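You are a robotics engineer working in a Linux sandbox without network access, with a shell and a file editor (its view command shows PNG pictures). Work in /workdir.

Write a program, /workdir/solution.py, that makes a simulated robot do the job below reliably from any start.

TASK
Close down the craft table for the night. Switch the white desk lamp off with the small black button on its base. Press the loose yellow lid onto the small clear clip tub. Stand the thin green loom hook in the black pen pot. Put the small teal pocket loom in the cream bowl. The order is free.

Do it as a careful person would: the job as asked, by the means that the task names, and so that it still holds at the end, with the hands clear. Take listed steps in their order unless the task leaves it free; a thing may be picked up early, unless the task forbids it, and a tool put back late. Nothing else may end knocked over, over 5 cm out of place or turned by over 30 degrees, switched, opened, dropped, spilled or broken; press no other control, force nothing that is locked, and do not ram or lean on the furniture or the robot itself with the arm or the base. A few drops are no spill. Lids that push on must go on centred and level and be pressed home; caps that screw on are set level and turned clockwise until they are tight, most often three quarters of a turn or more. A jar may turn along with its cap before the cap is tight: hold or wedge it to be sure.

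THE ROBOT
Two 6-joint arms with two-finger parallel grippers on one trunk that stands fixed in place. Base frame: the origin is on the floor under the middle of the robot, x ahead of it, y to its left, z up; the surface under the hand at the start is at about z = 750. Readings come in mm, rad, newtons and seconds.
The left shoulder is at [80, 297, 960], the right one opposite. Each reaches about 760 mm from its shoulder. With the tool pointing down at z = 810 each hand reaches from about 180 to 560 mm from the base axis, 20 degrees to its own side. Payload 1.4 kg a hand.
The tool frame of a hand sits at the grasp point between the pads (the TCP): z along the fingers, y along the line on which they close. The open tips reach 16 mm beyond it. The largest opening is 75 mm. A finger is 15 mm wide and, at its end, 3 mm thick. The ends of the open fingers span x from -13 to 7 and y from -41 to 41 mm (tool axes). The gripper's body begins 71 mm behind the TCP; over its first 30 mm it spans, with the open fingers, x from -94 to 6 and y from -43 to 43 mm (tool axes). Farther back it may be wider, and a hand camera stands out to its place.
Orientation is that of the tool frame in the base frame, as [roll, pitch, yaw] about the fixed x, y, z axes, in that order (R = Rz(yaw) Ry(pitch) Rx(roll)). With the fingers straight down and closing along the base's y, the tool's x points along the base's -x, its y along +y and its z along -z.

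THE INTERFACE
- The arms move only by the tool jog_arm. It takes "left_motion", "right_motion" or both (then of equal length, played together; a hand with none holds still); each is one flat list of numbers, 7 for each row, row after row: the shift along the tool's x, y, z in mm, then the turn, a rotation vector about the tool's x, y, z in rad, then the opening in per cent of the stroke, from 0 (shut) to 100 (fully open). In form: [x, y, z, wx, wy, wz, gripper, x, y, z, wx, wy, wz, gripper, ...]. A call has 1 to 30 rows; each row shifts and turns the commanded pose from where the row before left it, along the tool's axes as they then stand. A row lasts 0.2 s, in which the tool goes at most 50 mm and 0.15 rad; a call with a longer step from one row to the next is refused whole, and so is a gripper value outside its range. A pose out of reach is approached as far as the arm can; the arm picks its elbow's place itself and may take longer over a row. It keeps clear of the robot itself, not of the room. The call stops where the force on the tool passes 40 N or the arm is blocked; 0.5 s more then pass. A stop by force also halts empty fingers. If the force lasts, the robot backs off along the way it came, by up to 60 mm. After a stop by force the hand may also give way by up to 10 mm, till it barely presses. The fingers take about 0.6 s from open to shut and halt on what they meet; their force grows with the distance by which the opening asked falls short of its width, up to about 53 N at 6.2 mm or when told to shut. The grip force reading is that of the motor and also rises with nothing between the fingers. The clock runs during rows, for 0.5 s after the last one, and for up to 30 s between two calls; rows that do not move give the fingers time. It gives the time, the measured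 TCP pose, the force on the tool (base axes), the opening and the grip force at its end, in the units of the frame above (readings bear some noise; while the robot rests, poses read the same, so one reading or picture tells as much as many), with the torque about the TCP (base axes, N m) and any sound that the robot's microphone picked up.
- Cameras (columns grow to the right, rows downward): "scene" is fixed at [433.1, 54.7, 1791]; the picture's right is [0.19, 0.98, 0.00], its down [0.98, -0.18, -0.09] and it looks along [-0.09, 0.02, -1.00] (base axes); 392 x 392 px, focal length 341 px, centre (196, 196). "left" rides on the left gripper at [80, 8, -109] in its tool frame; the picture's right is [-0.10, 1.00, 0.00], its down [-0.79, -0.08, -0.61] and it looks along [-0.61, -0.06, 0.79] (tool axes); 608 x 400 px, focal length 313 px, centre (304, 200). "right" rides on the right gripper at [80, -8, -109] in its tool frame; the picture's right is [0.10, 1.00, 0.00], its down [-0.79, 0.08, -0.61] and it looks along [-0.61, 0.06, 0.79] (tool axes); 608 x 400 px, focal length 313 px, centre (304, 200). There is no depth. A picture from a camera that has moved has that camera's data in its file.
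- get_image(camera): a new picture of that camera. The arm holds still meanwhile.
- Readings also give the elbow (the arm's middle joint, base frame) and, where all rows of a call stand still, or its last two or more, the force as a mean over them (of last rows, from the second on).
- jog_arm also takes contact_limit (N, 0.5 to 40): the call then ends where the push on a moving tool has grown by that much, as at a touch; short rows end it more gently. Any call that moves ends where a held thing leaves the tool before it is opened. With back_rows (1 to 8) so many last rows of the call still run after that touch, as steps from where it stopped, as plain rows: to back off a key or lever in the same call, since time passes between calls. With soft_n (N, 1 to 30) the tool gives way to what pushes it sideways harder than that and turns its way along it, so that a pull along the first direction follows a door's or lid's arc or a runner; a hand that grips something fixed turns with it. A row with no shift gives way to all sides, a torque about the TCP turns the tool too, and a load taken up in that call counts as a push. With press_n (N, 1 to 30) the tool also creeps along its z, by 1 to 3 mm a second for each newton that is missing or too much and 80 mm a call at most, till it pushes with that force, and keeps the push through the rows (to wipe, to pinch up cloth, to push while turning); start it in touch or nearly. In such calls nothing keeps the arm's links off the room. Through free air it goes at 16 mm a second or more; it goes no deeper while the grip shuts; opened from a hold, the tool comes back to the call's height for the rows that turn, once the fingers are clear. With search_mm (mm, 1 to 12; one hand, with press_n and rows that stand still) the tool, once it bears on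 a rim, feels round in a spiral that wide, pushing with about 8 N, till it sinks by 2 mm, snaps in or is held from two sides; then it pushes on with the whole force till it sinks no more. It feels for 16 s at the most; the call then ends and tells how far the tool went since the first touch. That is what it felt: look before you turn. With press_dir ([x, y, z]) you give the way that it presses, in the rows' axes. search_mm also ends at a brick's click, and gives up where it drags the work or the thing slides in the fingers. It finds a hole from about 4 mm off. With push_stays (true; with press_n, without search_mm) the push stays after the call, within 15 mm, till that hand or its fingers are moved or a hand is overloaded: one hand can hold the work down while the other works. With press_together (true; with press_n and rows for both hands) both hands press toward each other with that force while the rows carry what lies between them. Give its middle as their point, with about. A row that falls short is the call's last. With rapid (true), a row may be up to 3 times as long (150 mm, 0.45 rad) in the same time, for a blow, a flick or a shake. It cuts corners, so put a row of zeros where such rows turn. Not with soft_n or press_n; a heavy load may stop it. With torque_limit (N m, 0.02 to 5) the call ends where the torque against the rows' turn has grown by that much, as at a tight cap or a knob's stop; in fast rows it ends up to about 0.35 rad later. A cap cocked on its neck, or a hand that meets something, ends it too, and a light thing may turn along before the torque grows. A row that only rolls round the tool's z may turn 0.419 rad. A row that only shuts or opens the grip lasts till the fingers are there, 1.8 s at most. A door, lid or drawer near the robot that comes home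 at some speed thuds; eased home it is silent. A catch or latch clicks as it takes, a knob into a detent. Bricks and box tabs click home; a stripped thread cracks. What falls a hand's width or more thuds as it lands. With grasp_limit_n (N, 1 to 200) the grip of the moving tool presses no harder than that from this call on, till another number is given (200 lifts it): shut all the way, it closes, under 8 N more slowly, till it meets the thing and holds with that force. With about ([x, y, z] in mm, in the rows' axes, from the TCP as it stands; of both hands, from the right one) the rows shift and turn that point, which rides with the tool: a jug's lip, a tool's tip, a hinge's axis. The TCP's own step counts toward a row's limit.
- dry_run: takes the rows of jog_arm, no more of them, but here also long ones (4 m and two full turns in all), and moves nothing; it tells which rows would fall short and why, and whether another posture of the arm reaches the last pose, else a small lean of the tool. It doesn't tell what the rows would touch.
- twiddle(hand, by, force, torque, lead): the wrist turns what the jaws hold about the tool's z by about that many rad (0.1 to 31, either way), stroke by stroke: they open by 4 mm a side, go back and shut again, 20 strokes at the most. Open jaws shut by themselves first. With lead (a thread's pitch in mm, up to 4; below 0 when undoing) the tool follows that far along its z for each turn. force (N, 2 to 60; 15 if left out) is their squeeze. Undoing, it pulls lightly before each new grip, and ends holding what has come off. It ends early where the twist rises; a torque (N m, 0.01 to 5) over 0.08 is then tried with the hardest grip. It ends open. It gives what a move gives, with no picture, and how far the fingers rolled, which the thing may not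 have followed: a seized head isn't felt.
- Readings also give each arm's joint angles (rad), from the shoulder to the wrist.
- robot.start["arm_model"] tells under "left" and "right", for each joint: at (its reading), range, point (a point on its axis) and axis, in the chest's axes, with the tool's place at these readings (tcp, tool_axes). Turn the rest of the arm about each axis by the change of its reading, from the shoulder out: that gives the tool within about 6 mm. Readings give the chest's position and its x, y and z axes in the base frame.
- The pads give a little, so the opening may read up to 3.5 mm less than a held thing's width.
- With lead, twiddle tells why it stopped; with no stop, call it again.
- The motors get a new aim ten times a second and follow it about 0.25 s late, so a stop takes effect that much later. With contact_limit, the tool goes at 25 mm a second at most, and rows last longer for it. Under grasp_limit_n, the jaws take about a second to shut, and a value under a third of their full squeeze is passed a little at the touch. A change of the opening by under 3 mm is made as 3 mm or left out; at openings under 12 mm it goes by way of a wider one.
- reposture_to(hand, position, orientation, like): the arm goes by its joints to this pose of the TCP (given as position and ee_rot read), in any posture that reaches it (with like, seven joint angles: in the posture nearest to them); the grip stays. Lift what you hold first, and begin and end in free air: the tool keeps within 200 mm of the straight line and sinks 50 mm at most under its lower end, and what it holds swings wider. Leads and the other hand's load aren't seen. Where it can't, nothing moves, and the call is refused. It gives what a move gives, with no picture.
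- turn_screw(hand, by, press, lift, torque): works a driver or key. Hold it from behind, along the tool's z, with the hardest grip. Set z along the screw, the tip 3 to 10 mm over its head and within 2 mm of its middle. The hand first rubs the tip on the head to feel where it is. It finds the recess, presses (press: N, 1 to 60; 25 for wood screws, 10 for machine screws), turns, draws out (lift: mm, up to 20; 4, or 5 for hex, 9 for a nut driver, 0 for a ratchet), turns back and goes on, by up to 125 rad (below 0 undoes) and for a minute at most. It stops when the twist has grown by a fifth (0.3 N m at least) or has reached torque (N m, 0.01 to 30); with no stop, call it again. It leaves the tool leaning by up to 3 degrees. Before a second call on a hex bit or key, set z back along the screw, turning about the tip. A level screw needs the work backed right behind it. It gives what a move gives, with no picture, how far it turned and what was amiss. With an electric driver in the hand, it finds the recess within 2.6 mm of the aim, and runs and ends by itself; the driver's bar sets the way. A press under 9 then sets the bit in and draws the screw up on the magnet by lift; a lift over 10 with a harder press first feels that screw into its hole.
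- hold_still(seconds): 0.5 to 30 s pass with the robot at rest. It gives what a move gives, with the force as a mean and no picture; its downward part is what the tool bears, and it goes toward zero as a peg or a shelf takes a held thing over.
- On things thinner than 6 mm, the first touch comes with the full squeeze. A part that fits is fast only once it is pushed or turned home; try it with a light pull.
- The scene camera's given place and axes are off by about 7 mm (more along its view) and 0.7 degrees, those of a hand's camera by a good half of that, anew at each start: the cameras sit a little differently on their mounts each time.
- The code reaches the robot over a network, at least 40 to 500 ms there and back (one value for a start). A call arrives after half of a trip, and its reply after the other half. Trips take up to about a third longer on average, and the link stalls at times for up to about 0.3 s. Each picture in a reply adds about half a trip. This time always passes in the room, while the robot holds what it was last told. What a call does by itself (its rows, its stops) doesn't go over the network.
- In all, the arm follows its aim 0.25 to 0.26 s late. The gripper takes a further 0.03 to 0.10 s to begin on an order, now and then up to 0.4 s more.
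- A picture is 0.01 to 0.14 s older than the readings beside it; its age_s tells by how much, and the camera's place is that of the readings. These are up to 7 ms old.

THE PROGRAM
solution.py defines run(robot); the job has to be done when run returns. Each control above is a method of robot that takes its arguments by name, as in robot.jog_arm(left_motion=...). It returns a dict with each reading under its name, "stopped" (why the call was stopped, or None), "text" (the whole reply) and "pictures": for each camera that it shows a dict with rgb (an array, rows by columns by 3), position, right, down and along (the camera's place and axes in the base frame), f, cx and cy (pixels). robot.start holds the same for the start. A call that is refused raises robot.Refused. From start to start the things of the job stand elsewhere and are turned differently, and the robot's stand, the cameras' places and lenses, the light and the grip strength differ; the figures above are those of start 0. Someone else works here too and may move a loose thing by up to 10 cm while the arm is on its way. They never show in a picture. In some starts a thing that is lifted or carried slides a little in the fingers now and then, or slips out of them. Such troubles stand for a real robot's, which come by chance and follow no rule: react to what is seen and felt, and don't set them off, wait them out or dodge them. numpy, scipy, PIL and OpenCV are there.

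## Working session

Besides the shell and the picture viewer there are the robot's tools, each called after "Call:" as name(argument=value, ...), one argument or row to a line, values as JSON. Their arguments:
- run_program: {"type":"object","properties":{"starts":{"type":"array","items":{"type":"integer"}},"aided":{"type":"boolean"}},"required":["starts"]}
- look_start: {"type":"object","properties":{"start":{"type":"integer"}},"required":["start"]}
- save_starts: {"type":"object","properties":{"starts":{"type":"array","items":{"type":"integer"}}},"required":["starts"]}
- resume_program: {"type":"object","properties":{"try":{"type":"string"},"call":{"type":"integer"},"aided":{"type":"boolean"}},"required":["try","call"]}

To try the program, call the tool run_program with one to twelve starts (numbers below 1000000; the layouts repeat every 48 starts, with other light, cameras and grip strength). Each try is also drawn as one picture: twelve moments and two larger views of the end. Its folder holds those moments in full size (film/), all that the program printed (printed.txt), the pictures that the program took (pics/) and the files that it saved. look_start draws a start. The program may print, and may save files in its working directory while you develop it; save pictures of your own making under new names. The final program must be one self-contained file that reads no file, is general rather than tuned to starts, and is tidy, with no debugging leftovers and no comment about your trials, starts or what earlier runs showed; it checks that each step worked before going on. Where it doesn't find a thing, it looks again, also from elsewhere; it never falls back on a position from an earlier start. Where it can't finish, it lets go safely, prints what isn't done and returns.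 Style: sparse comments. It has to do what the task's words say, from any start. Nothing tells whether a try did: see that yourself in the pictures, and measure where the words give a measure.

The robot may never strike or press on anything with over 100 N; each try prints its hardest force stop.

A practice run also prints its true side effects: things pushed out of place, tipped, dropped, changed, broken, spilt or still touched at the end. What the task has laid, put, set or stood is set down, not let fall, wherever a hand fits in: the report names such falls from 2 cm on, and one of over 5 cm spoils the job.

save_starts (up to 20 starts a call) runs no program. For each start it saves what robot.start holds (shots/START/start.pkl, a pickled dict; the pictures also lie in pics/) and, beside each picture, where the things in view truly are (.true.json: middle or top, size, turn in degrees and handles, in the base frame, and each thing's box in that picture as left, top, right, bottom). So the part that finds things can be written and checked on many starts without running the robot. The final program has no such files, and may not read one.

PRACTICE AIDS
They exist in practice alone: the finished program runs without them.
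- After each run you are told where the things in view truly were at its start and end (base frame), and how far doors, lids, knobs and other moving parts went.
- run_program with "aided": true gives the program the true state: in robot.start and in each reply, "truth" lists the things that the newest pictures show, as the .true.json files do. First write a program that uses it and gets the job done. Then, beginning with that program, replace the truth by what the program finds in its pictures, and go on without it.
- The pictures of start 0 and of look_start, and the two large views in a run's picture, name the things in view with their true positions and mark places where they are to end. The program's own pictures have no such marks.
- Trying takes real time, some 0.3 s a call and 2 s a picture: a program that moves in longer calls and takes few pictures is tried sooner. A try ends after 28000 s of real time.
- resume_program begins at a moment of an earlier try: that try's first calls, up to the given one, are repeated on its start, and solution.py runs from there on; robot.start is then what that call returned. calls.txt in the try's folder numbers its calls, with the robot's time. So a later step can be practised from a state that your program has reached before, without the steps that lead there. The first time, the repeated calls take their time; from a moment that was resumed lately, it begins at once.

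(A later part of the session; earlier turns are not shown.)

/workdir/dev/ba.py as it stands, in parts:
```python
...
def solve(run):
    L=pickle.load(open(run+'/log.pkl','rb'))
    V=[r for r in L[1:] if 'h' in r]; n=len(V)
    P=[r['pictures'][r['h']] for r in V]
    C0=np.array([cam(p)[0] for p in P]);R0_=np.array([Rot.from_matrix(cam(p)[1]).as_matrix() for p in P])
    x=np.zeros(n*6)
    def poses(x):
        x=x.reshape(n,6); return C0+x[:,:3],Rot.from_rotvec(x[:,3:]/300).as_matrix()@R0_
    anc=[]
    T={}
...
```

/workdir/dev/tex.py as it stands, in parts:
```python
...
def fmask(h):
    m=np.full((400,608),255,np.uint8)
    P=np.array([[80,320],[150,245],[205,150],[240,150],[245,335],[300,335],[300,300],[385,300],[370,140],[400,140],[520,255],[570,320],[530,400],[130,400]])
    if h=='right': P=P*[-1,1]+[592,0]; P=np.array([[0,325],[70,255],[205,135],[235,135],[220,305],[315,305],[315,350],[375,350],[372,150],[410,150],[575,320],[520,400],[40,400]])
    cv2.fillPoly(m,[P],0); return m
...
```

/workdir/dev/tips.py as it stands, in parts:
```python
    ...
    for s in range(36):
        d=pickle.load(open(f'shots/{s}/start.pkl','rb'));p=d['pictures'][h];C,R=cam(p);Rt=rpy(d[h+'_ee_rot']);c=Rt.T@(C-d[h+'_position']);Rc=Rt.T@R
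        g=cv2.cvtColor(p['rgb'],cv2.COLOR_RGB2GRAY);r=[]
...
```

```bash
cd /workdir; mkdir -p src; cat > src/a_kin.py <<'E'
"""Close down the craft table: lid on the tub, loom in the bowl, hook in the pot, lamp off.

Lengths are in mm, angles in rad. The arms are calibrated on the spot from the grain of the
table top, so that things and hands are known in one frame.
"""
import itertools

import cv2
import numpy as np
from scipy.spatial.transform import Rotation

TABLE = 750.0
HANDS = ("left", "right")
SIDE = {"left": 1, "right": -1}
OTHER = {"left": "right", "right": "left"}
UP = np.array([0.0, 0.0, 1.0])
DEG = np.pi / 180


class Trouble(Exception):
    """A step did not work out."""


# ---------------------------------------------------------------- kinematics

JOINTS = [0, 1, 3, 4, 5, 6]
LOW = np.array([-2.583, -1.536, 0.035, -1.536, 0.035, -2.059])
HIGH = np.array([3.019, 2.059, 3.054, 1.536, 3.107, 2.059])
FLANGE = np.array([[0.0, 0, 1], [0, 1, 0], [-1, 0, 0]])
WRIST_TO_TCP = np.array([44.0, 0, 166.4])
STROKE = 75.0


def turn(axis, angle):
    """Rotation matrices about x, y or z (0, 1, 2), for any array of angles."""
    i, j = (axis + 1) % 3, (axis + 2) % 3
    m = np.zeros(np.shape(angle) + (3, 3))
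    m[..., axis, axis] = 1
    m[..., i, i] = m[..., j, j] = np.cos(angle)
    m[..., j, i] = np.sin(angle)
    m[..., i, j] = -m[..., j, i]
    return m


def exp_rot(v):
    return Rotation.from_rotvec(v).as_matrix()


def log_rot(m):
    return Rotation.from_matrix(m).as_rotvec()


def apply(m, v):
    return np.einsum("...ij,...j->...i", m, v)


def unit(v):
    return v / np.linalg.norm(v, axis=-1, keepdims=True)


def norm(v):
    return np.linalg.norm(v, axis=-1)


def heading(angle):
    return np.array([np.cos(angle), np.sin(angle), 0.0])


def bearing(v):
    return np.arctan2(v[1], v[0])


def wrap(angle):
    return (angle + np.pi) % (2 * np.pi) - np.pi


def at_height(p, z):
    return np.array([p[0], p[1], z])


def shoulder(hand):
    return np.array([60.0, 300.0 * SIDE[hand], 960.0])


def aim(yaw, tilt=0.0, roll=0.0):
    """Tool axes with the fingers down, swung by tilt towards yaw, then rolled."""
    return turn(2, yaw) @ turn(1, -tilt) @ np.diag([-1.0, 1, -1]) @ turn(2, roll)


def links(hand, q):
    """Origins and axes of upper arm, forearm, wrist and tool."""
    s = SIDE[hand]
    base = turn(2, -s * q[..., 0])
    p1, r1 = shoulder(hand) + 20 * base[..., 0], base @ turn(1, q[..., 1])
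    p2, r2 = p1 + 264 * r1[..., 2], r1 @ turn(1, q[..., 2] - np.pi / 2)
    p3, r3 = p2 + r2 @ [245.0, 0, 60], r2 @ turn(1, q[..., 3])
    r4 = r3 @ turn(2, s * (q[..., 4] - np.pi / 2)) @ turn(0, -s * q[..., 5]) @ FLANGE
    return (p1, r1), (p2, r2), (p3, r3), (p3 + 74 * r3[..., 0] + r4 @ WRIST_TO_TCP, r4)


def forward(hand, q):
    return links(hand, q)[-1]


def inverse(hand, p, rot):
    """Elbow-up joint angles for a tool pose; NaN where it is too far."""
    s = SIDE[hand]
    w = p - rot @ WRIST_TO_TCP - shoulder(hand)
    swing = np.arctan2(w[..., 1], w[..., 0])
    m = turn(2, -swing) @ rot @ FLANGE.T
    pitch = np.arctan2(-m[..., 2, 0], m[..., 0, 0])
    x = np.hypot(w[..., 0], w[..., 1]) - 20 - 74 * np.cos(pitch)
    z = w[..., 2] + 74 * np.sin(pitch)
    upper, fore = 264.0, np.hypot(245, 60)
    cosine = (x * x + z * z - upper ** 2 - fore ** 2) / (2 * upper * fore)
    bend = np.arccos(np.where(np.abs(cosine) <= 1, cosine, np.nan))
    q2 = np.arctan2(x, z) - np.arctan2(fore * np.sin(bend), upper + fore * np.cos(bend))
    q3 = bend + np.arctan2(60, 245)
    q5 = s * np.arcsin(np.clip(m[..., 1, 0], -1, 1)) + np.pi / 2
    q6 = s * np.arctan2(m[..., 1, 2], m[..., 1, 1])
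    return np.stack([-s * swing, q2, q3, pitch - q2 - q3 + np.pi / 2, q5, q6], axis=-1)


def in_range(q, margin=0.04):
    return np.all((q > LOW + margin) & (q < HIGH - margin), axis=-1)


def jacobian(hand, q):
    """Shift and turn of the tool for each joint, 6 x 6."""
    p, rot = forward(hand, q)
    moved, turned = forward(hand, q + 1e-5 * np.eye(6))
    return np.hstack([moved - p, log_rot(turned @ rot.T)]).T / 1e-5

E
cat > src/b_calib.py <<'E'

# ---------------------------------------------------------------- calibration

FINGER_TIP = np.array([5.5, 39.5, 15.0])


class ArmModel:
    """Where a hand and its camera truly are for given joint readings."""

    # joint zeros, sag, play, base shift, base lean, camera shift, camera turn
    SIGMA = np.r_[[3 * DEG] * 6, [0.4 * DEG] * 3, [0.08 * DEG] * 6, [15.0] * 3, [0.5 * DEG] * 2,
                  [5.0] * 3, [0.5 * DEG] * 3]

    def __init__(self, hand, start):
        self.hand = hand
        rot = Rotation.from_euler("xyz", start[hand + "_ee_rot"]).as_matrix()
        place, axes = camera_pose(start["pictures"][hand])
        self.mount = rot.T @ (place - start[hand + "_position"]), rot.T @ axes
        self.theta = np.zeros(len(self.SIGMA))
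        self.tips = []

    @staticmethod
    def bend(q, sense, theta):
        fore = q[..., 1] + q[..., 2] - np.pi / 2
        wrist = np.cos(fore + q[..., 3]) * (0.55 + 0.45 * np.sin(q[..., 4]))
        elbow = 0.3 * wrist + np.cos(fore - 0.24)
        lift = 0.4 * elbow + 0.7 * np.sin(q[..., 1])
        sag = theta[..., 6:9] * np.stack([lift, elbow, wrist], axis=-1)
        return theta[..., :6] + sag @ np.eye(6)[1:4] - theta[..., 9:15] * sense

    def base(self, theta):
        return shoulder(self.hand) + theta[..., 15:18], turn(0, theta[..., 18]) @ turn(1, theta[..., 19])

    def tool(self, q, sense=0.0, theta=None):
        theta = self.theta if theta is None else theta
        p, rot = forward(self.hand, q + self.bend(q, sense, theta))
        origin, lean = self.base(theta)
        return origin + apply(lean, p - shoulder(self.hand)), lean @ rot

    def eye(self, theta=None):
        """The camera's place and axes in the tool frame."""
        theta = self.theta if theta is None else theta
        twist = turn(0, theta[..., 23]) @ turn(1, theta[..., 24]) @ turn(2, theta[..., 25])
        return self.mount[0] + theta[..., 20:23], twist @ self.mount[1]

    def camera(self, q, sense=0.0, theta=None):
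        (p, rot), (place, axes) = self.tool(q, sense, theta), self.eye(theta)
        return p + apply(rot, place), rot @ axes

    def joints(self, p, rot, sense=0.0):
        """The readings at which the tool truly has this pose."""
        origin, lean = self.base(self.theta)
        true = inverse(self.hand, shoulder(self.hand) + (p - origin) @ lean, lean.T @ rot)
        return true - self.bend(true - self.theta[:6], sense, self.theta)

    def tip_misfit(self, theta):
        place, axes = self.eye(theta)
        out = [np.zeros(theta.shape[:-1] + (0,))]
        for tip, ray in self.tips:
            seen = apply(np.swapaxes(axes, -1, -2), tip - place)
            out.append((seen[..., :2] / seen[..., 2:] - ray[:2]) / 0.0015)
        return np.concatenate(out, axis=-1)


def camera_pose(picture):
    axes = np.array([picture["right"], picture["down"], picture["along"]]).T
    return np.array(picture["position"], float), Rotation.from_matrix(axes).as_matrix()


class View:
    """One picture with the pose of its camera."""

    def __init__(self, picture, hand=None, q=None, sense=None):
        self.rgb, self.hand, self.q, self.sense = picture["rgb"], hand, q, sense
        self.f, self.centre = picture["f"], np.array([picture["cx"], picture["cy"]]) - 0.5
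        self.place, self.axes = camera_pose(picture)
        self.size = self.rgb.shape[1::-1]
        self.free = np.ones(self.rgb.shape[:2], np.uint8)
        self.slack = np.zeros(6)
        self.ties = 0

    def project(self, points):
        local = (points - self.place) @ self.axes
        return local[..., :2] / np.maximum(local[..., 2:], 1.0) * self.f + self.centre

    def local_rays(self, pixels):
        flat = (pixels - self.centre) / self.f
        return np.concatenate([flat, np.ones_like(flat[..., :1])], axis=-1)

    def rays(self, pixels):
        return self.local_rays(pixels) @ self.axes.T

    def on_plane(self, pixels, z):
        rays = self.rays(pixels)
        return self.place + rays * (z - self.place[2]) / np.minimum(rays[..., 2:], -0.02)

    def sees(self, points):
        return sample(self.free, self.project(points)) > 0.5

    def hide(self, points, grow):
        hull = cv2.convexHull(np.clip(self.project(points), -5000, 5000).astype(np.int32))
        cv2.fillConvexPoly(self.free, hull, 0)
        cv2.polylines(self.free, [hull], True, 0, 2 * grow)

    def from_above(self, image, box, step, z=TABLE):
        """The image laid onto a level plane (columns along x, rows along y), and where it counts."""
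        x0, y0, x1, y1 = box
        size = int((x1 - x0) / step), int((y1 - y0) / step)
        lens = np.array([[self.f, 0, self.centre[0]], [0, self.f, self.centre[1]], [0, 0, 1]])
        warp = lens @ self.axes.T @ np.c_[np.eye(3)[:, :2] * step, [x0, y0, z] - self.place]
        flags = cv2.INTER_LINEAR | cv2.WARP_INVERSE_MAP
        flat = cv2.warpPerspective(image, warp, size, flags=flags, borderMode=cv2.BORDER_REPLICATE)
        valid = cv2.warpPerspective(self.free, warp, size, flags=cv2.WARP_INVERSE_MAP) > 0
        depth = warp[2, 0] * np.arange(size[0]) + warp[2, 1] * np.arange(size[1])[:, None] + warp[2, 2]
        return flat, valid & (depth > 20), depth

    def grain(self, box):
        """Band-passed top view of the bare table."""
        soft = blur(self.rgb, 2.0)
        colour = soft / (soft.sum(axis=2, keepdims=True) + 30)
        usual = np.median(colour[::6, ::6][self.free[::6, ::6] > 0], axis=0)
        tinted = (norm(colour - usual) > 0.04).astype(np.float32)
        gray = np.log(blur(self.rgb.mean(axis=2), np.clip(130 / (self.place[2] - TABLE), 0.3, 1.2)) + 10)
        flat, valid, depth = self.from_above(np.dstack([gray, tinted]), box, 1.0)
        band = blur(flat[..., 0], 1.2) - blur(flat[..., 0], 5.0)
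        bad = ~valid | (flat[..., 1] > 0.5) | (np.abs(band) > 0.055) | (depth > 480)
        good = cv2.dilate(bad.astype(np.uint8), np.ones((9, 9), np.uint8)) == 0
        return band * good, good


def blur(image, sigma):
    return cv2.GaussianBlur(image.astype(np.float32), (0, 0), float(sigma))


def sample(image, pixels):
    """Bilinear values at pixels; 0 outside the image."""
    at = np.nan_to_num(np.clip(pixels, -9, 9999)).reshape(1, -1, 2).astype(np.float32)
    parts = [cv2.remap(np.asarray(image, np.float32), at[:, i:i + 30000], None, cv2.INTER_LINEAR)[0]
             for i in range(0, at.shape[1], 30000)]
    return np.concatenate(parts).reshape(pixels.shape[:-1] + image.shape[2:])


def vertex(a, b, c):
    """Offset of the top of a parabola through three values."""
    return 0.5 * (a - c) / np.minimum(a - 2 * b + c, -1e-9)


def match_grain(first, second, reach, half=20):
    """Pairs of places at which two top views show the same patch of table."""
    (a, good_a), (b, good_b) = first, second
    cover = cv2.blur((good_a & good_b).astype(np.float32), (2 * half, 2 * half))
    edge = half + reach
    spots = np.argwhere(cover[edge:-edge:12, edge:-edge:12] > 0.8) * 12 + edge
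    pairs = []
    for y, x in spots[np.linspace(0, len(spots) - 1, min(len(spots), 70)).astype(int)]:
        window = b[y - edge:y + edge + 1, x - edge:x + edge + 1]
        fit = cv2.matchTemplate(window, a[y - half:y + half + 1, x - half:x + half + 1], cv2.TM_CCORR_NORMED)
        j, i = np.unravel_index(fit[1:-1, 1:-1].argmax(), (2 * reach - 1,) * 2)
        if fit[j + 1, i + 1] > 0.33 and fit[j + 1, i + 1] >= fit[j:j + 3, i:i + 3].max():
            dx, dy = i + vertex(*fit[j + 1, i:i + 3]), j + vertex(*fit[j:j + 3, i + 1])
            pairs.append([x, y, x + dx + 1 - reach, y + dy + 1 - reach])
    if len(pairs) < 10:
        return None
    pairs = np.array(pairs, np.float32)
    warp, agree = cv2.estimateAffine2D(pairs[:, :2].copy(), pairs[:, 2:].copy(), ransacReprojThreshold=1.5)
    if warp is None or agree.sum() < 9 or np.abs(warp[:, :2] - np.eye(2)).max() > 0.2:
        return None
    pairs = pairs[agree[:, 0] > 0]
    return pairs if norm(np.ptp(pairs[:, :2], axis=0)) > 55 else None


def find_tip(gray, guess):
    """Pixel of the end of a finger that points up in the picture."""
    x0, y0 = int(guess[0]) - 28, int(guess[1]) - 32
    big = cv2.resize(gray[y0:y0 + 72, x0:x0 + 56], None, fx=4, fy=4, interpolation=cv2.INTER_CUBIC)
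    dark, lit = np.percentile(big[-40:], 15), np.median(big[:60])
    for _ in range(2):
        count, labels = cv2.connectedComponents((big < (dark + lit) / 2).astype(np.uint8))
        if count < 2:
            return None
        ys, xs = np.nonzero(labels == 1 + np.bincount(labels[-1], minlength=count)[1:].argmax())
        top = ys.min()
        x = int(xs[ys < top + 8].mean())
        if not (16 <= top < 250 and 12 <= x < 212):
            return None
        dark, lit = big[top + 16:top + 28, x - 6:x + 6].mean(), np.median(big[top - 16:top - 8, x - 12:x + 12])
    cap = xs[ys < top + 10]
    if lit < 1.3 * dark or not 16 < np.ptp(cap) < 48:
        return None
    top = np.mean([ys[xs == int(cap.mean()) + d].min() for d in range(-3, 4)])
    return np.array([x0 + (cap.mean() + 0.5) / 4, y0 + top / 4]) - 0.5


class Survey:
    """All hand pictures, tied together by the table's grain, and the arm models that fit them."""

    SLACK = 0.1 * DEG
    BOX = np.array([140, -700, 900, 700])

    def __init__(self, start):
        self.models = {hand: ArmModel(hand, start) for hand in HANDS}
        self.views, self.ties = [], []
        self.grid = np.array([[x, y, TABLE] for x in range(150, 900, 20) for y in range(-690, 700, 20)])

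    def footprint(self, view):
        return view.sees(self.grid) & ((self.grid - view.place) @ view.axes[:, 2] < 480)

    def add(self, view):
        view.cover = self.footprint(view)
        self.views.append(view)
        if self.tie(len(self.views) - 1):
            self.adjust()

    def tie(self, i):
        view = self.views[i]
        if view.cover.sum() < 12:
            return False
        seen = self.grid[view.cover, :2]
        box = np.r_[seen.min(axis=0) - 70, seen.max(axis=0) + 70]
        own, found = view.grain(box), False
        done = {a + b - i for a, b, _, _ in self.ties if i in (a, b)} | {i}
        for hand, wanted in ((view.hand, 4), (OTHER[view.hand], 2)):
            shared = [((v.cover & view.cover).sum(), j) for j, v in enumerate(self.views)
                      if v.hand == hand and j not in done]
            known = sum({self.views[a].hand, self.views[b].hand} == {hand, view.hand} for a, b, _, _ in self.ties)
            for cells, j in sorted(shared, reverse=True)[:wanted]:
                other = self.views[j]
                pairs = match_grain(own, other.grain(box), 14 if known > 8 else 48) if cells >= 12 else None
                if pairs is not None:
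                    a, b = (np.c_[pairs[:, k:k + 2] + box[:2], np.full(len(pairs), TABLE)] for k in (0, 2))
                    self.ties.append((i, j, view.local_rays(view.project(a)), other.local_rays(other.project(b))))
                    view.ties, other.ties, found = view.ties + 1, other.ties + 1, True
        return found

    def retie(self):
        """Match everything anew, now that the pictures are nearly in place."""
        for i, view in enumerate(self.views):
            view.cover = self.footprint(view)
            kept = [tie for tie in self.ties if tie[0] != i]
            for _, j, _, _ in (tie for tie in self.ties if tie[0] == i):
                view.ties, self.views[j].ties = view.ties - 1, self.views[j].ties - 1
            self.ties = kept
            self.tie(i)
        self.adjust()

    def find_fingers(self, hand):
        """Pin the camera to the open fingers, which stand still in all its pictures."""
        model, views = self.models[hand], [v for v in self.views if v.hand == hand]
        gray = np.percentile([v.rgb.mean(axis=2) for v in views], 60, axis=0).astype(np.float32)
        place, axes = model.eye()
        model.tips = []
        for tip in FINGER_TIP * [1, -1, 1], FINGER_TIP:
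            local = (tip - place) @ axes
            pixel = find_tip(gray, local[:2] / local[2] * views[0].f + views[0].centre)
            if pixel is not None:
                model.tips.append((tip, views[0].local_rays(pixel)))

    def place_views(self):
        """Set the camera poses; give their derivatives by model terms and joint slack."""
        terms = len(ArmModel.SIGMA)
        slope = np.zeros((6 * len(self.views), 2 * terms + 6 * len(self.views)))
        nudge = 1e-3 * np.r_[np.zeros((1, terms + 6)), np.diag(np.r_[ArmModel.SIGMA, [self.SLACK] * 6])]
        for i, view in enumerate(self.views):
            model, first = self.models[view.hand], HANDS.index(view.hand) * terms
            place, axes = model.camera(view.q + view.slack + nudge[:, terms:], view.sense, model.theta + nudge[:, :terms])
            view.place, view.axes = place[0], axes[0]
            change = 1e3 * np.hstack([place[1:] - place[0], log_rot(axes[1:] @ axes[0].T)]).T
            slope[6 * i:6 * i + 6, first:first + terms] = change[:, :terms]
            slope[6 * i:6 * i + 6, 2 * terms + 6 * i:2 * terms + 6 * i + 6] = change[:, terms:]
        return slope

    def tie_terms(self, i, j, rays_a, rays_b):
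        """Misfit of matched rays on the table and its derivative by both camera poses."""
        spots, slopes, heights = [], [], []
        for view, rays in (self.views[i], rays_a), (self.views[j], rays_b):
            rays, height = rays @ view.axes.T, view.place[2] - TABLE
            arm = rays * (-height / rays[:, 2:])
            drop = np.eye(3)[:2] - (arm[:, :2] / arm[:, 2:])[:, :, None] * UP
            spots.append(view.place[:2] + arm[:, :2])
            slopes.append(np.concatenate([drop, np.cross(arm[:, None], drop)], axis=2))
            heights.append(height)
        misfit, slope = spots[0] - spots[1], np.concatenate([slopes[0], -slopes[1]], axis=2)
        slope[:, :, [2, 8]] -= misfit[:, :, None] / sum(heights)
        sigma = 0.0014 * sum(heights)
        return misfit / sigma, slope / sigma

    def adjust(self):
        terms, models = len(ArmModel.SIGMA), [self.models[hand] for hand in HANDS]
        for sweep in range(8):
            slope = self.place_views()
            normal, pull = np.zeros((len(slope),) * 2), np.zeros(len(slope))
            for i, j, rays_a, rays_b in self.ties:
                misfit, change = self.tie_terms(i, j, rays_a, rays_b)
                weight = 1 / (1 + (misfit ** 2).sum(axis=1) / (1 + 100 * 0.3 ** sweep))
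                rows = np.r_[6 * i:6 * i + 6, 6 * j:6 * j + 6]
                weighted = (change * weight[:, None, None]).reshape(-1, 12).T
                normal[np.ix_(rows, rows)] += weighted @ change.reshape(-1, 12)
                pull[rows] += weighted @ misfit.ravel()
            state = np.concatenate([m.theta / m.SIGMA for m in models] + [v.slack / self.SLACK for v in self.views])
            normal, pull = slope.T @ normal @ slope + np.eye(len(state)), slope.T @ pull + state
            for k, model in enumerate(models):
                misfit = model.tip_misfit(model.theta + 1e-3 * np.r_[np.zeros((1, terms)), np.diag(model.SIGMA)])
                change, own = 1e3 * (misfit[1:] - misfit[0]), slice(k * terms, (k + 1) * terms)
                normal[own, own] += change @ change.T
                pull[own] += change @ misfit[0]
            step = np.linalg.solve(normal, pull)
            for k, model in enumerate(models):
                model.theta = model.theta - step[k * terms:(k + 1) * terms] * model.SIGMA
            for view, part in zip(self.views, step[2 * terms:].reshape(-1, 6)):
                view.slack = view.slack - part * self.SLACK
        self.place_views()

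E
cat > dev/t1.py <<'E'
import sys,pickle,time
exec(open('src/a_kin.py').read()+open('src/b_calib.py').read())
sys.path.insert(0,'dev'); from tex import fmask
np.set_printoptions(precision=2,suppress=True,linewidth=190)
for run in sys.argv[1:]:
    L=pickle.load(open(run+'/log.pkl','rb'));S=Survey(L[0]);t=time.time();prev={}
    for r in L[1:]:
        if 'h' not in r: continue
        h=r['h'];m=r['move'];q=inverse(h,np.array(m[h+'_position']),Rotation.from_euler('xyz',m[h+'_ee_rot']).as_matrix())
        s=np.zeros(6) if h not in prev else np.clip(prev[h][1]+(q-prev[h][0])/0.002,-1,1);prev[h]=q,s
        v=View(r['pictures'][h],h,q,s);v.free=(fmask(h)>0).astype(np.uint8);v.place,v.axes=S.models[h].camera(q,s);S.add(v)
    print(time.time()-t,[v.ties for v in S.views]);S.retie();print(time.time()-t,[v.ties for v in S.views])
    B=pickle.load(open(run+'/ba.pkl','rb'))
    def rep():
        A=np.array([v.place for v in S.views]);T=np.array([b['C'] for b in B]);M,_=cv2.estimateAffinePartial2D(A[:,:2].copy(),T[:,:2].copy(),ransacReprojThreshold=50)
        print('scale',np.hypot(*M[:,0]),'yaw',np.degrees(np.arctan2(M[1,0],M[0,0])),'shift',(T-A).mean(0),'res',(A[:,:2]@M[:,:2].T+M[:,2]-T[:,:2]).std(0),(A-T)[:,2].std())
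        print('slack',np.degrees(np.array([v.slack for v in S.views]).std(0)),'mis',np.median(np.concatenate([norm(S.tie_terms(*t)[0]) for t in S.ties])))
    rep()
    for h in HANDS:
        m=S.models[h];th=m.theta;print(h,np.degrees(th[:6]),np.degrees(th[6:9]),np.degrees(th[9:15]),th[15:18],np.degrees(th[18:20]),th[20:23],np.degrees(th[23:]))
        S.find_fingers(h);c,Rc=m.eye();r=[Rc@t[1] for t in m.tips]
        k=np.linalg.lstsq(np.c_[-r[0],r[1]],[0,79,0],rcond=None)[0];a,b=c+k[0]*r[0],c+k[1]*r[1];print('   tip',(a+b)/2,b-a)
    S.adjust();rep()
E
python3 dev/t1.py runs/004_start0 runs/004_start23 runs/004_start12
```

```text
21.29338765144348 [18, 13, 12, 21, 17, 5, 5, 4, 4, 8, 6, 5, 4, 8, 8, 4, 7, 6, 6, 7, 4, 9, 11, 11, 9, 10, 10, 8, 6, 7, 6, 7, 6]
44.16255474090576 [20, 14, 15, 21, 15, 7, 7, 6, 7, 11, 9, 7, 6, 10, 13, 6, 12, 9, 11, 17, 11, 12, 15, 23, 16, 17, 12, 14, 6, 14, 8, 10, 9]
scale 1.0040795027340306 yaw -0.5992155598762408 shift [-1.17 -4.43  1.04] res [0.18 0.14] 0.37393781784468094
slack [0.04 0.05 0.04 0.06 0.04 0.05] mis 0.38672981215549657
left [-0.72  0.29  0.38  0.78  0.4  -0.83] [0.41 0.2  0.62] [0.13 0.04 0.01 0.04 0.04 0.05] [ 4.47 -1.18 -1.24] [ 0.1  -0.95] [ 3.94  0.02 -2.97] [ 0.03 -0.07  0.03]
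   tip [ 5.15 -0.   15.74] [ 0.07 79.    0.04]
right [ 1.19  0.16 -0.4  -2.24  1.63 -0.05] [ 0.14 -0.04  0.52] [0.09 0.   0.04 0.05 0.03 0.03] [-4.47  1.18 -0.83] [ 0.  -0.2] [-6.82  0.75  6.16] [-0.28 -0.43 -0.01]
   tip [ 6.63  0.09 15.48] [-0.59 78.99 -0.33]
scale 1.004795464521175 yaw -0.5829921036269597 shift [-1.22 -4.46  1.21] res [0.18 0.14] 0.3861358139074015
slack [0.04 0.05 0.05 0.06 0.05 0.04] mis 0.38652966944195777
19.67092990875244 [18, 10, 13, 22, 15, 6, 6, 4, 4, 7, 6, 5, 4, 7, 8, 5, 7, 6, 6, 8, 5, 10, 12, 11, 9, 9, 10, 8, 6, 6, 6, 7, 6]
38.83847522735596 [22, 16, 14, 19, 15, 7, 7, 6, 7, 10, 9, 7, 6, 9, 11, 7, 13, 9, 10, 18, 12, 11, 16, 24, 16, 12, 14, 13, 6, 13, 8, 9, 10]
scale 1.0145857462507328 yaw -2.3734900570074102 shift [5.57 1.44 3.51] res [0.27 0.16] 0.9556153604840892
slack [0.06 0.06 0.12 0.11 0.05 0.05] mis 0.24096494059137008
left [-0.76  0.81 -1.01  5.39  0.74  2.94] [0.12 0.14 0.94] [ 0.14  0.05 -0.03  0.04  0.03  0.04] [ 4.19 -0.61 -2.64] [-0.64 -0.4 ] [ 4.39 -1.01  1.35] [ 0.53 -0.01 -0.05]
   tip [ 6.08 -0.29 17.64] [ 0.08 79.    0.05]
right [ 0.98  0.87 -0.1   0.44  1.12 -2.44] [0.41 0.02 0.51] [ 0.11  0.05  0.05 -0.    0.02  0.03] [-4.19  0.61  1.71] [ 0.09 -1.16] [0.07 1.23 2.7 ] [-0.12  0.13 -0.09]
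   tip [ 5.71 -0.85 17.45] [ 0.41 79.    0.25]
scale 1.0174498172383943 yaw -2.22523551948736 shift [5.47 1.88 4.21] res [0.28 0.17] 1.128393837706128
slack [0.06 0.07 0.12 0.12 0.06 0.06] mis 0.24116355743803164
21.89088535308838 [17, 14, 11, 18, 17, 5, 5, 4, 5, 7, 6, 5, 4, 7, 8, 4, 8, 7, 7, 9, 4, 9, 12, 11, 9, 9, 10, 8, 6, 7, 6, 7, 6]
41.461177349090576 [20, 14, 14, 19, 15, 7, 7, 6, 7, 10, 8, 7, 6, 9, 13, 6, 14, 10, 13, 18, 11, 11, 13, 21, 18, 16, 13, 10, 7, 17, 9, 10, 9]
scale 1.0043828341682786 yaw 0.02048979211822495 shift [-4.78 -0.57  1.09] res [0.17 0.17] 0.31770411690968436
slack [0.06 0.04 0.04 0.06 0.05 0.04] mis 0.4019932293104961
left [ 0.03  0.16 -0.11 -1.1  -0.02  0.36] [0.39 0.23 0.6 ] [0.13 0.02 0.01 0.03 0.04 0.02] [-0.3   0.55 -1.23] [ 0.11 -0.8 ] [1.91 5.32 5.3 ] [-0.07  0.28 -0.12]
   tip [ 4.8   0.03 16.24] [ 0.16 79.    0.11]
right [-0.09  0.18 -0.21 -0.85 -0.43 -0.66] [0.17 0.2  0.41] [ 0.1   0.01 -0.    0.03  0.03  0.  ] [ 0.3  -0.55 -1.54] [-0.05 -0.46] [ 2.77 -1.07 -6.4 ] [-0.25  0.28  0.  ]
   tip [ 4.65  0.39 15.92] [-0.51 79.   -0.3 ]
scale 1.004838751555549 yaw 0.051445947357217504 shift [-4.54 -0.41  1.19] res [0.17 0.17] 0.3442309855654091
slack [0.06 0.04 0.05 0.06 0.05 0.04] mis 0.40227134606653836
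```

```bash
cd /workdir; cat > dev/t2.py <<'E'
import sys,pickle,time
exec(open('src/a_kin.py').read()+open('src/b_calib.py').read())
sys.path.insert(0,'dev'); from tex import fmask
np.set_printoptions(precision=2,suppress=True,linewidth=190)
for run in sys.argv[1:]:
    L=pickle.load(open(run+'/log.pkl','rb'));S=Survey(L[0]);t=time.time();prev={}
    for r in L[1:]:
        if 'h' not in r: continue
        h=r['h'];m=r['move'];q=inverse(h,np.array(m[h+'_position']),Rotation.from_euler('xyz',m[h+'_ee_rot']).as_matrix())
        s=np.zeros(6) if h not in prev else np.clip(prev[h][1]+(q-prev[h][0])/0.002,-1,1);prev[h]=q,s
        v=View(r['pictures'][h],h,q,s);v.free=(fmask(h)>0).astype(np.uint8);v.place,v.axes=S.models[h].camera(q,s);S.add(v)
    pickle.dump(S,open(run+'/S.pkl','wb'))
E
export OPENBLAS_NUM_THREADS=1; time python3 dev/t2.py runs/004_start0 runs/004_start23 runs/004_start12
cat > dev/t3.py <<'E'
import sys,pickle,time
exec(open('src/a_kin.py').read()+open('src/b_calib.py').read())
from scipy.optimize import least_squares
np.set_printoptions(precision=2,suppress=True,linewidth=190)
# free poses, then fit richer models
for run in sys.argv[1:]:
    S=pickle.load(open(run+'/S.pkl','rb'));Survey.SLACK=0.5*DEG;S.adjust()
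    for h in HANDS:
        V=[v for v in S.views if v.hand==h];m=S.models[h]
        Q=np.array([v.q for v in V]);Se=np.array([v.sense for v in V]);C=np.array([v.place for v in V]);A=np.array([v.axes for v in V])
        for name in('','scale','len','len gain','len tanh','len axes'):
            def res(x):
                th=x[:26]*m.SIGMA;e=x[26:]
                q=Q+m.bend(Q,Se,th)
                if 'gain' in name: q=q+(Q-Q.mean(0))*e[5:11]*0.02
                if 'tanh' in name: q[:,3]+=e[5]*0.5*DEG*np.tanh(np.cos(Q[:,1]+Q[:,2]-np.pi/2+Q[:,3]+e[6]*0.1)/0.05)
                Ls=links(h,q);p,R=Ls[-1]
                if 'len' in name: p=p+3*(e[1]*Ls[0][1][:,:,2]+e[2]*Ls[1][1][:,:,0]+e[3]*Ls[2][1][:,:,0]+e[4]*turn(2,-SIDE[h]*q[:,0])[:,:,0])
                if 'axes' in name:
                    for k in range(3):
                        d=exp_rot(DEG*(e[5+2*k]*Ls[k][1][:,:,0]+e[6+2*k]*Ls[k][1][:,:,2]));p=Ls[k][0]+apply(d,p-Ls[k][0]);R=d@R
                o,l=m.base(th);p=o+apply(l,p-shoulder(h));R=l@R;c,a=m.eye(th);c=p+apply(R,c)
                sc=1+(e[0]*0.02 if 'scale' in name else 0)
                return np.r_[(c-((C-[450,0,750])*sc+[450,0,750])).ravel()/.5,log_rot(R@a@A.transpose(0,2,1)).ravel()/(.07*DEG),x]
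            s=least_squares(res,np.r_[m.theta/m.SIGMA,np.zeros(11)]);n=len(V)*3
            print(run[-7:],h[0],'%-9s'%name,'%.0f'%(2*s.cost),(s.fun[:n].reshape(-1,3)*.5).std(0),(s.fun[n:2*n].reshape(-1,3)*.07).std(0),s.x[26:])
E
python3 dev/t3.py runs/004_start0 runs/004_start23 runs/004_start12
```

```text
_start0 l           66 [0.21 0.32 0.24] [0.05 0.06 0.05] [0. 0. 0. 0. 0. 0. 0. 0. 0. 0. 0.]
_start0 l scale     66 [0.2  0.31 0.24] [0.05 0.06 0.05] [0.04 0.   0.   0.   0.   0.   0.   0.   0.   0.   0.  ]
_start0 l len       65 [0.2  0.31 0.23] [0.04 0.06 0.05] [-0.   -0.06  0.02 -0.16 -0.3   0.    0.    0.    0.    0.    0.  ]
_start0 l len gain  57 [0.19 0.3  0.23] [0.04 0.06 0.04] [-0.    0.26  0.22 -0.3  -0.27 -0.13 -0.04 -0.21 -0.06 -0.59  0.03]
_start0 l len tanh  47 [0.23 0.31 0.1 ] [0.04 0.03 0.05] [-0.   -0.23 -0.09 -0.22 -0.03  0.39 -0.23  0.    0.    0.    0.  ]
_start0 l len axes  62 [0.19 0.3  0.23] [0.04 0.06 0.04] [ 0.   -0.09  0.03 -0.3  -0.33 -0.06 -0.03  0.   -0.01 -0.35  0.35]
_start0 r           72 [0.17 0.19 0.44] [0.07 0.1  0.06] [0. 0. 0. 0. 0. 0. 0. 0. 0. 0. 0.]
_start0 r scale     66 [0.12 0.2  0.29] [0.08 0.1  0.06] [0.29 0.   0.   0.   0.   0.   0.   0.   0.   0.   0.  ]
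_start0 r len       64 [0.12 0.17 0.24] [0.07 0.1  0.06] [-0.   -0.23 -0.85  0.51  0.4   0.    0.    0.    0.    0.    0.  ]
_start0 r len gain  46 [0.12 0.19 0.25] [0.07 0.07 0.04] [ 0.   -0.04 -0.36  0.44 -0.21  0.12  0.12 -0.55 -0.24 -0.01 -0.13]
_start0 r len tanh  62 [0.11 0.18 0.24] [0.07 0.09 0.06] [ 0.    0.11 -0.85  0.51  0.18  0.18  1.48  0.    0.    0.    0.  ]
_start0 r len axes  61 [0.12 0.16 0.24] [0.07 0.09 0.06] [-0.   -0.21 -0.8   0.5   0.34  0.1  -0.05  0.07 -0.11  0.56 -0.37]
start23 l           150 [0.6  0.37 0.44] [0.05 0.1  0.07] [0. 0. 0. 0. 0. 0. 0. 0. 0. 0. 0.]
start23 l scale     150 [0.59 0.37 0.45] [0.05 0.1  0.07] [0.04 0.   0.   0.   0.   0.   0.   0.   0.   0.   0.  ]
start23 l len       146 [0.57 0.37 0.43] [0.05 0.1  0.07] [ 0.   -0.27  0.18 -0.09 -0.13  0.    0.    0.    0.    0.    0.  ]
start23 l len gain  138 [0.56 0.37 0.42] [0.05 0.09 0.06] [ 0.   -0.57 -0.02 -0.11 -0.04  0.12  0.23  0.19  0.06 -0.42 -0.08]
start23 l len tanh  125 [0.54 0.39 0.37] [0.05 0.08 0.07] [ 0.   -0.35  0.07 -0.14  0.03  0.33  1.39  0.    0.    0.    0.  ]
start23 l len axes  135 [0.57 0.33 0.42] [0.04 0.09 0.06] [ 0.   -0.23  0.16  0.04 -0.1   0.06  0.14 -0.08 -0.05  0.76  0.59]
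start23 r           36 [0.21 0.24 0.17] [0.03 0.05 0.05] [0. 0. 0. 0. 0. 0. 0. 0. 0. 0. 0.]
start23 r scale     35 [0.22 0.2  0.13] [0.03 0.05 0.05] [-0.12  0.    0.    0.    0.    0.    0.    0.    0.    0.    0.  ]
start23 r len       35 [0.2  0.21 0.13] [0.03 0.05 0.05] [ 0.   -0.09  0.26  0.16  0.29  0.    0.    0.    0.    0.    0.  ]
start23 r len gain  28 [0.2  0.22 0.14] [0.03 0.05 0.04] [-0.   -0.11  0.53  0.13 -0.17  0.15  0.26 -0.19 -0.23 -0.25 -0.01]
start23 r len tanh  30 [0.21 0.21 0.14] [0.03 0.03 0.05] [-0.    0.27  0.16  0.14  0.13  0.16  0.3   0.    0.    0.    0.  ]
start23 r len axes  34 [0.21 0.21 0.14] [0.03 0.05 0.05] [ 0.   -0.13  0.23  0.15  0.25 -0.02 -0.04 -0.01  0.02  0.02 -0.11]
start12 l           87 [0.24 0.38 0.24] [0.05 0.08 0.06] [0. 0. 0. 0. 0. 0. 0. 0. 0. 0. 0.]
start12 l scale     87 [0.24 0.38 0.23] [0.05 0.08 0.06] [0.02 0.   0.   0.   0.   0.   0.   0.   0.   0.   0.  ]
start12 l len       87 [0.24 0.38 0.23] [0.05 0.08 0.06] [ 0.    0.02 -0.12  0.27  0.06  0.    0.    0.    0.    0.    0.  ]
start12 l len gain  83 [0.24 0.39 0.24] [0.04 0.08 0.06] [-0.    0.38  0.2   0.15 -0.27 -0.02 -0.03 -0.23 -0.2  -0.69 -0.04]
start12 l len tanh  65 [0.21 0.38 0.17] [0.04 0.05 0.06] [ 0.   -0.15 -0.21  0.2   0.3   0.37 -0.38  0.    0.    0.    0.  ]
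start12 l len axes  85 [0.24 0.39 0.23] [0.04 0.08 0.06] [-0.    0.01 -0.13  0.16  0.09 -0.03  0.01  0.06  0.01  0.03  0.19]
start12 r           39 [0.25 0.24 0.2 ] [0.04 0.05 0.07] [0. 0. 0. 0. 0. 0. 0. 0. 0. 0. 0.]
start12 r scale     39 [0.25 0.24 0.21] [0.04 0.05 0.07] [0.03 0.   0.   0.   0.   0.   0.   0.   0.   0.   0.  ]
start12 r len       37 [0.23 0.23 0.16] [0.04 0.05 0.07] [ 0.   -0.52  0.19 -0.53  0.31  0.    0.    0.    0.    0.    0.  ]
start12 r len gain  26 [0.22 0.24 0.19] [0.04 0.04 0.04] [ 0.   -0.5   0.44 -0.6  -0.31  0.25  0.2  -0.27 -0.18  0.19 -0.11]
start12 r len tanh  35 [0.21 0.23 0.18] [0.04 0.04 0.07] [-0.   -0.29  0.12 -0.54  0.2   0.1   0.45  0.    0.    0.    0.  ]
start12 r len axes  33 [0.23 0.27 0.17] [0.03 0.04 0.07] [-0.   -0.44  0.18 -0.56  0.08 -0.01 -0.06  0.11 -0.22 -0.12 -0.25]
real	1m2.159s
user	1m3.994s
sys	0m1.621s
```

```bash
cd /workdir && ls && ls src dev runs && cat src/a_kin.py
```

```text
dev
pics
runs
shots
solution.py
src
start0
dev:
ba.py
base.py
fit.py
kin.py
m.png
m1.png
mont.py
show.py
t1.py
t2.py
t3.py
tab.py
tex.py
tips.py

runs:
003_start0
004_start0
004_start12
004_start23

src:
a_kin.py
b_calib.py
"""Close down the craft table: lid on the tub, loom in the bowl, hook in the pot, lamp off.

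Lengths are in mm, angles in rad. The arms are calibrated on the spot from the grain of the
table top, so that things and hands are known in one frame.
"""
import itertools

import cv2
import numpy as np
from scipy.spatial.transform import Rotation

TABLE = 750.0
HANDS = ("left", "right")
SIDE = {"left": 1, "right": -1}
OTHER = {"left": "right", "right": "left"}
UP = np.array([0.0, 0.0, 1.0])
DEG = np.pi / 180


class Trouble(Exception):
    """A step did not work out."""


# ---------------------------------------------------------------- kinematics

JOINTS = [0, 1, 3, 4, 5, 6]
LOW = np.array([-2.583, -1.536, 0.035, -1.536, 0.035, -2.059])
HIGH = np.array([3.019, 2.059, 3.054, 1.536, 3.107, 2.059])
FLANGE = np.array([[0.0, 0, 1], [0, 1, 0], [-1, 0, 0]])
WRIST_TO_TCP = np.array([44.0, 0, 166.4])
STROKE = 75.0


def turn(axis, angle):
    """Rotation matrices about x, y or z (0, 1, 2), for any array of angles."""
    i, j = (axis + 1) % 3, (axis + 2) % 3
    m = np.zeros(np.shape(angle) + (3, 3))
    m[..., axis, axis] = 1
    m[..., i, i] = m[..., j, j] = np.cos(angle)
    m[..., j, i] = np.sin(angle)
    m[..., i, j] = -m[..., j, i]
    return m


def exp_rot(v):
    return Rotation.from_rotvec(v).as_matrix()


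def log_rot(m):
    return Rotation.from_matrix(m).as_rotvec()


def apply(m, v):
    return np.einsum("...ij,...j->...i", m, v)


def unit(v):
    return v / np.linalg.norm(v, axis=-1, keepdims=True)


def norm(v):
    return np.linalg.norm(v, axis=-1)


def heading(angle):
    return np.array([np.cos(angle), np.sin(angle), 0.0])


def bearing(v):
    return np.arctan2(v[1], v[0])


def wrap(angle):
    return (angle + np.pi) % (2 * np.pi) - np.pi


def at_height(p, z):
    return np.array([p[0], p[1], z])


def shoulder(hand):
    return np.array([60.0, 300.0 * SIDE[hand], 960.0])


def aim(yaw, tilt=0.0, roll=0.0):
    """Tool axes with the fingers down, swung by tilt towards yaw, then rolled."""
    return turn(2, yaw) @ turn(1, -tilt) @ np.diag([-1.0, 1, -1]) @ turn(2, roll)


def links(hand, q):
    """Origins and axes of upper arm, forearm, wrist and tool."""
    s = SIDE[hand]
    base = turn(2, -s * q[..., 0])
    p1, r1 = shoulder(hand) + 20 * base[..., 0], base @ turn(1, q[..., 1])
    p2, r2 = p1 + 264 * r1[..., 2], r1 @ turn(1, q[..., 2] - np.pi / 2)
    p3, r3 = p2 + r2 @ [245.0, 0, 60], r2 @ turn(1, q[..., 3])
    r4 = r3 @ turn(2, s * (q[..., 4] - np.pi / 2)) @ turn(0, -s * q[..., 5]) @ FLANGE
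    return (p1, r1), (p2, r2), (p3, r3), (p3 + 74 * r3[..., 0] + r4 @ WRIST_TO_TCP, r4)


def forward(hand, q):
    return links(hand, q)[-1]


def inverse(hand, p, rot):
    """Elbow-up joint angles for a tool pose; NaN where it is too far."""
    s = SIDE[hand]
    w = p - rot @ WRIST_TO_TCP - shoulder(hand)
    swing = np.arctan2(w[..., 1], w[..., 0])
    m = turn(2, -swing) @ rot @ FLANGE.T
    pitch = np.arctan2(-m[..., 2, 0], m[..., 0, 0])
    x = np.hypot(w[..., 0], w[..., 1]) - 20 - 74 * np.cos(pitch)
    z = w[..., 2] + 74 * np.sin(pitch)
    upper, fore = 264.0, np.hypot(245, 60)
    cosine = (x * x + z * z - upper ** 2 - fore ** 2) / (2 * upper * fore)
    bend = np.arccos(np.where(np.abs(cosine) <= 1, cosine, np.nan))
    q2 = np.arctan2(x, z) - np.arctan2(fore * np.sin(bend), upper + fore * np.cos(bend))
    q3 = bend + np.arctan2(60, 245)
    q5 = s * np.arcsin(np.clip(m[..., 1, 0], -1, 1)) + np.pi / 2
    q6 = s * np.arctan2(m[..., 1, 2], m[..., 1, 1])
    return np.stack([-s * swing, q2, q3, pitch - q2 - q3 + np.pi / 2, q5, q6], axis=-1)


def in_range(q, margin=0.04):
    return np.all((q > LOW + margin) & (q < HIGH - margin), axis=-1)


def jacobian(hand, q):
    """Shift and turn of the tool for each joint, 6 x 6."""
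    p, rot = forward(hand, q)
    moved, turned = forward(hand, q + 1e-5 * np.eye(6))
    return np.hstack([moved - p, log_rot(turned @ rot.T)]).T / 1e-5
```

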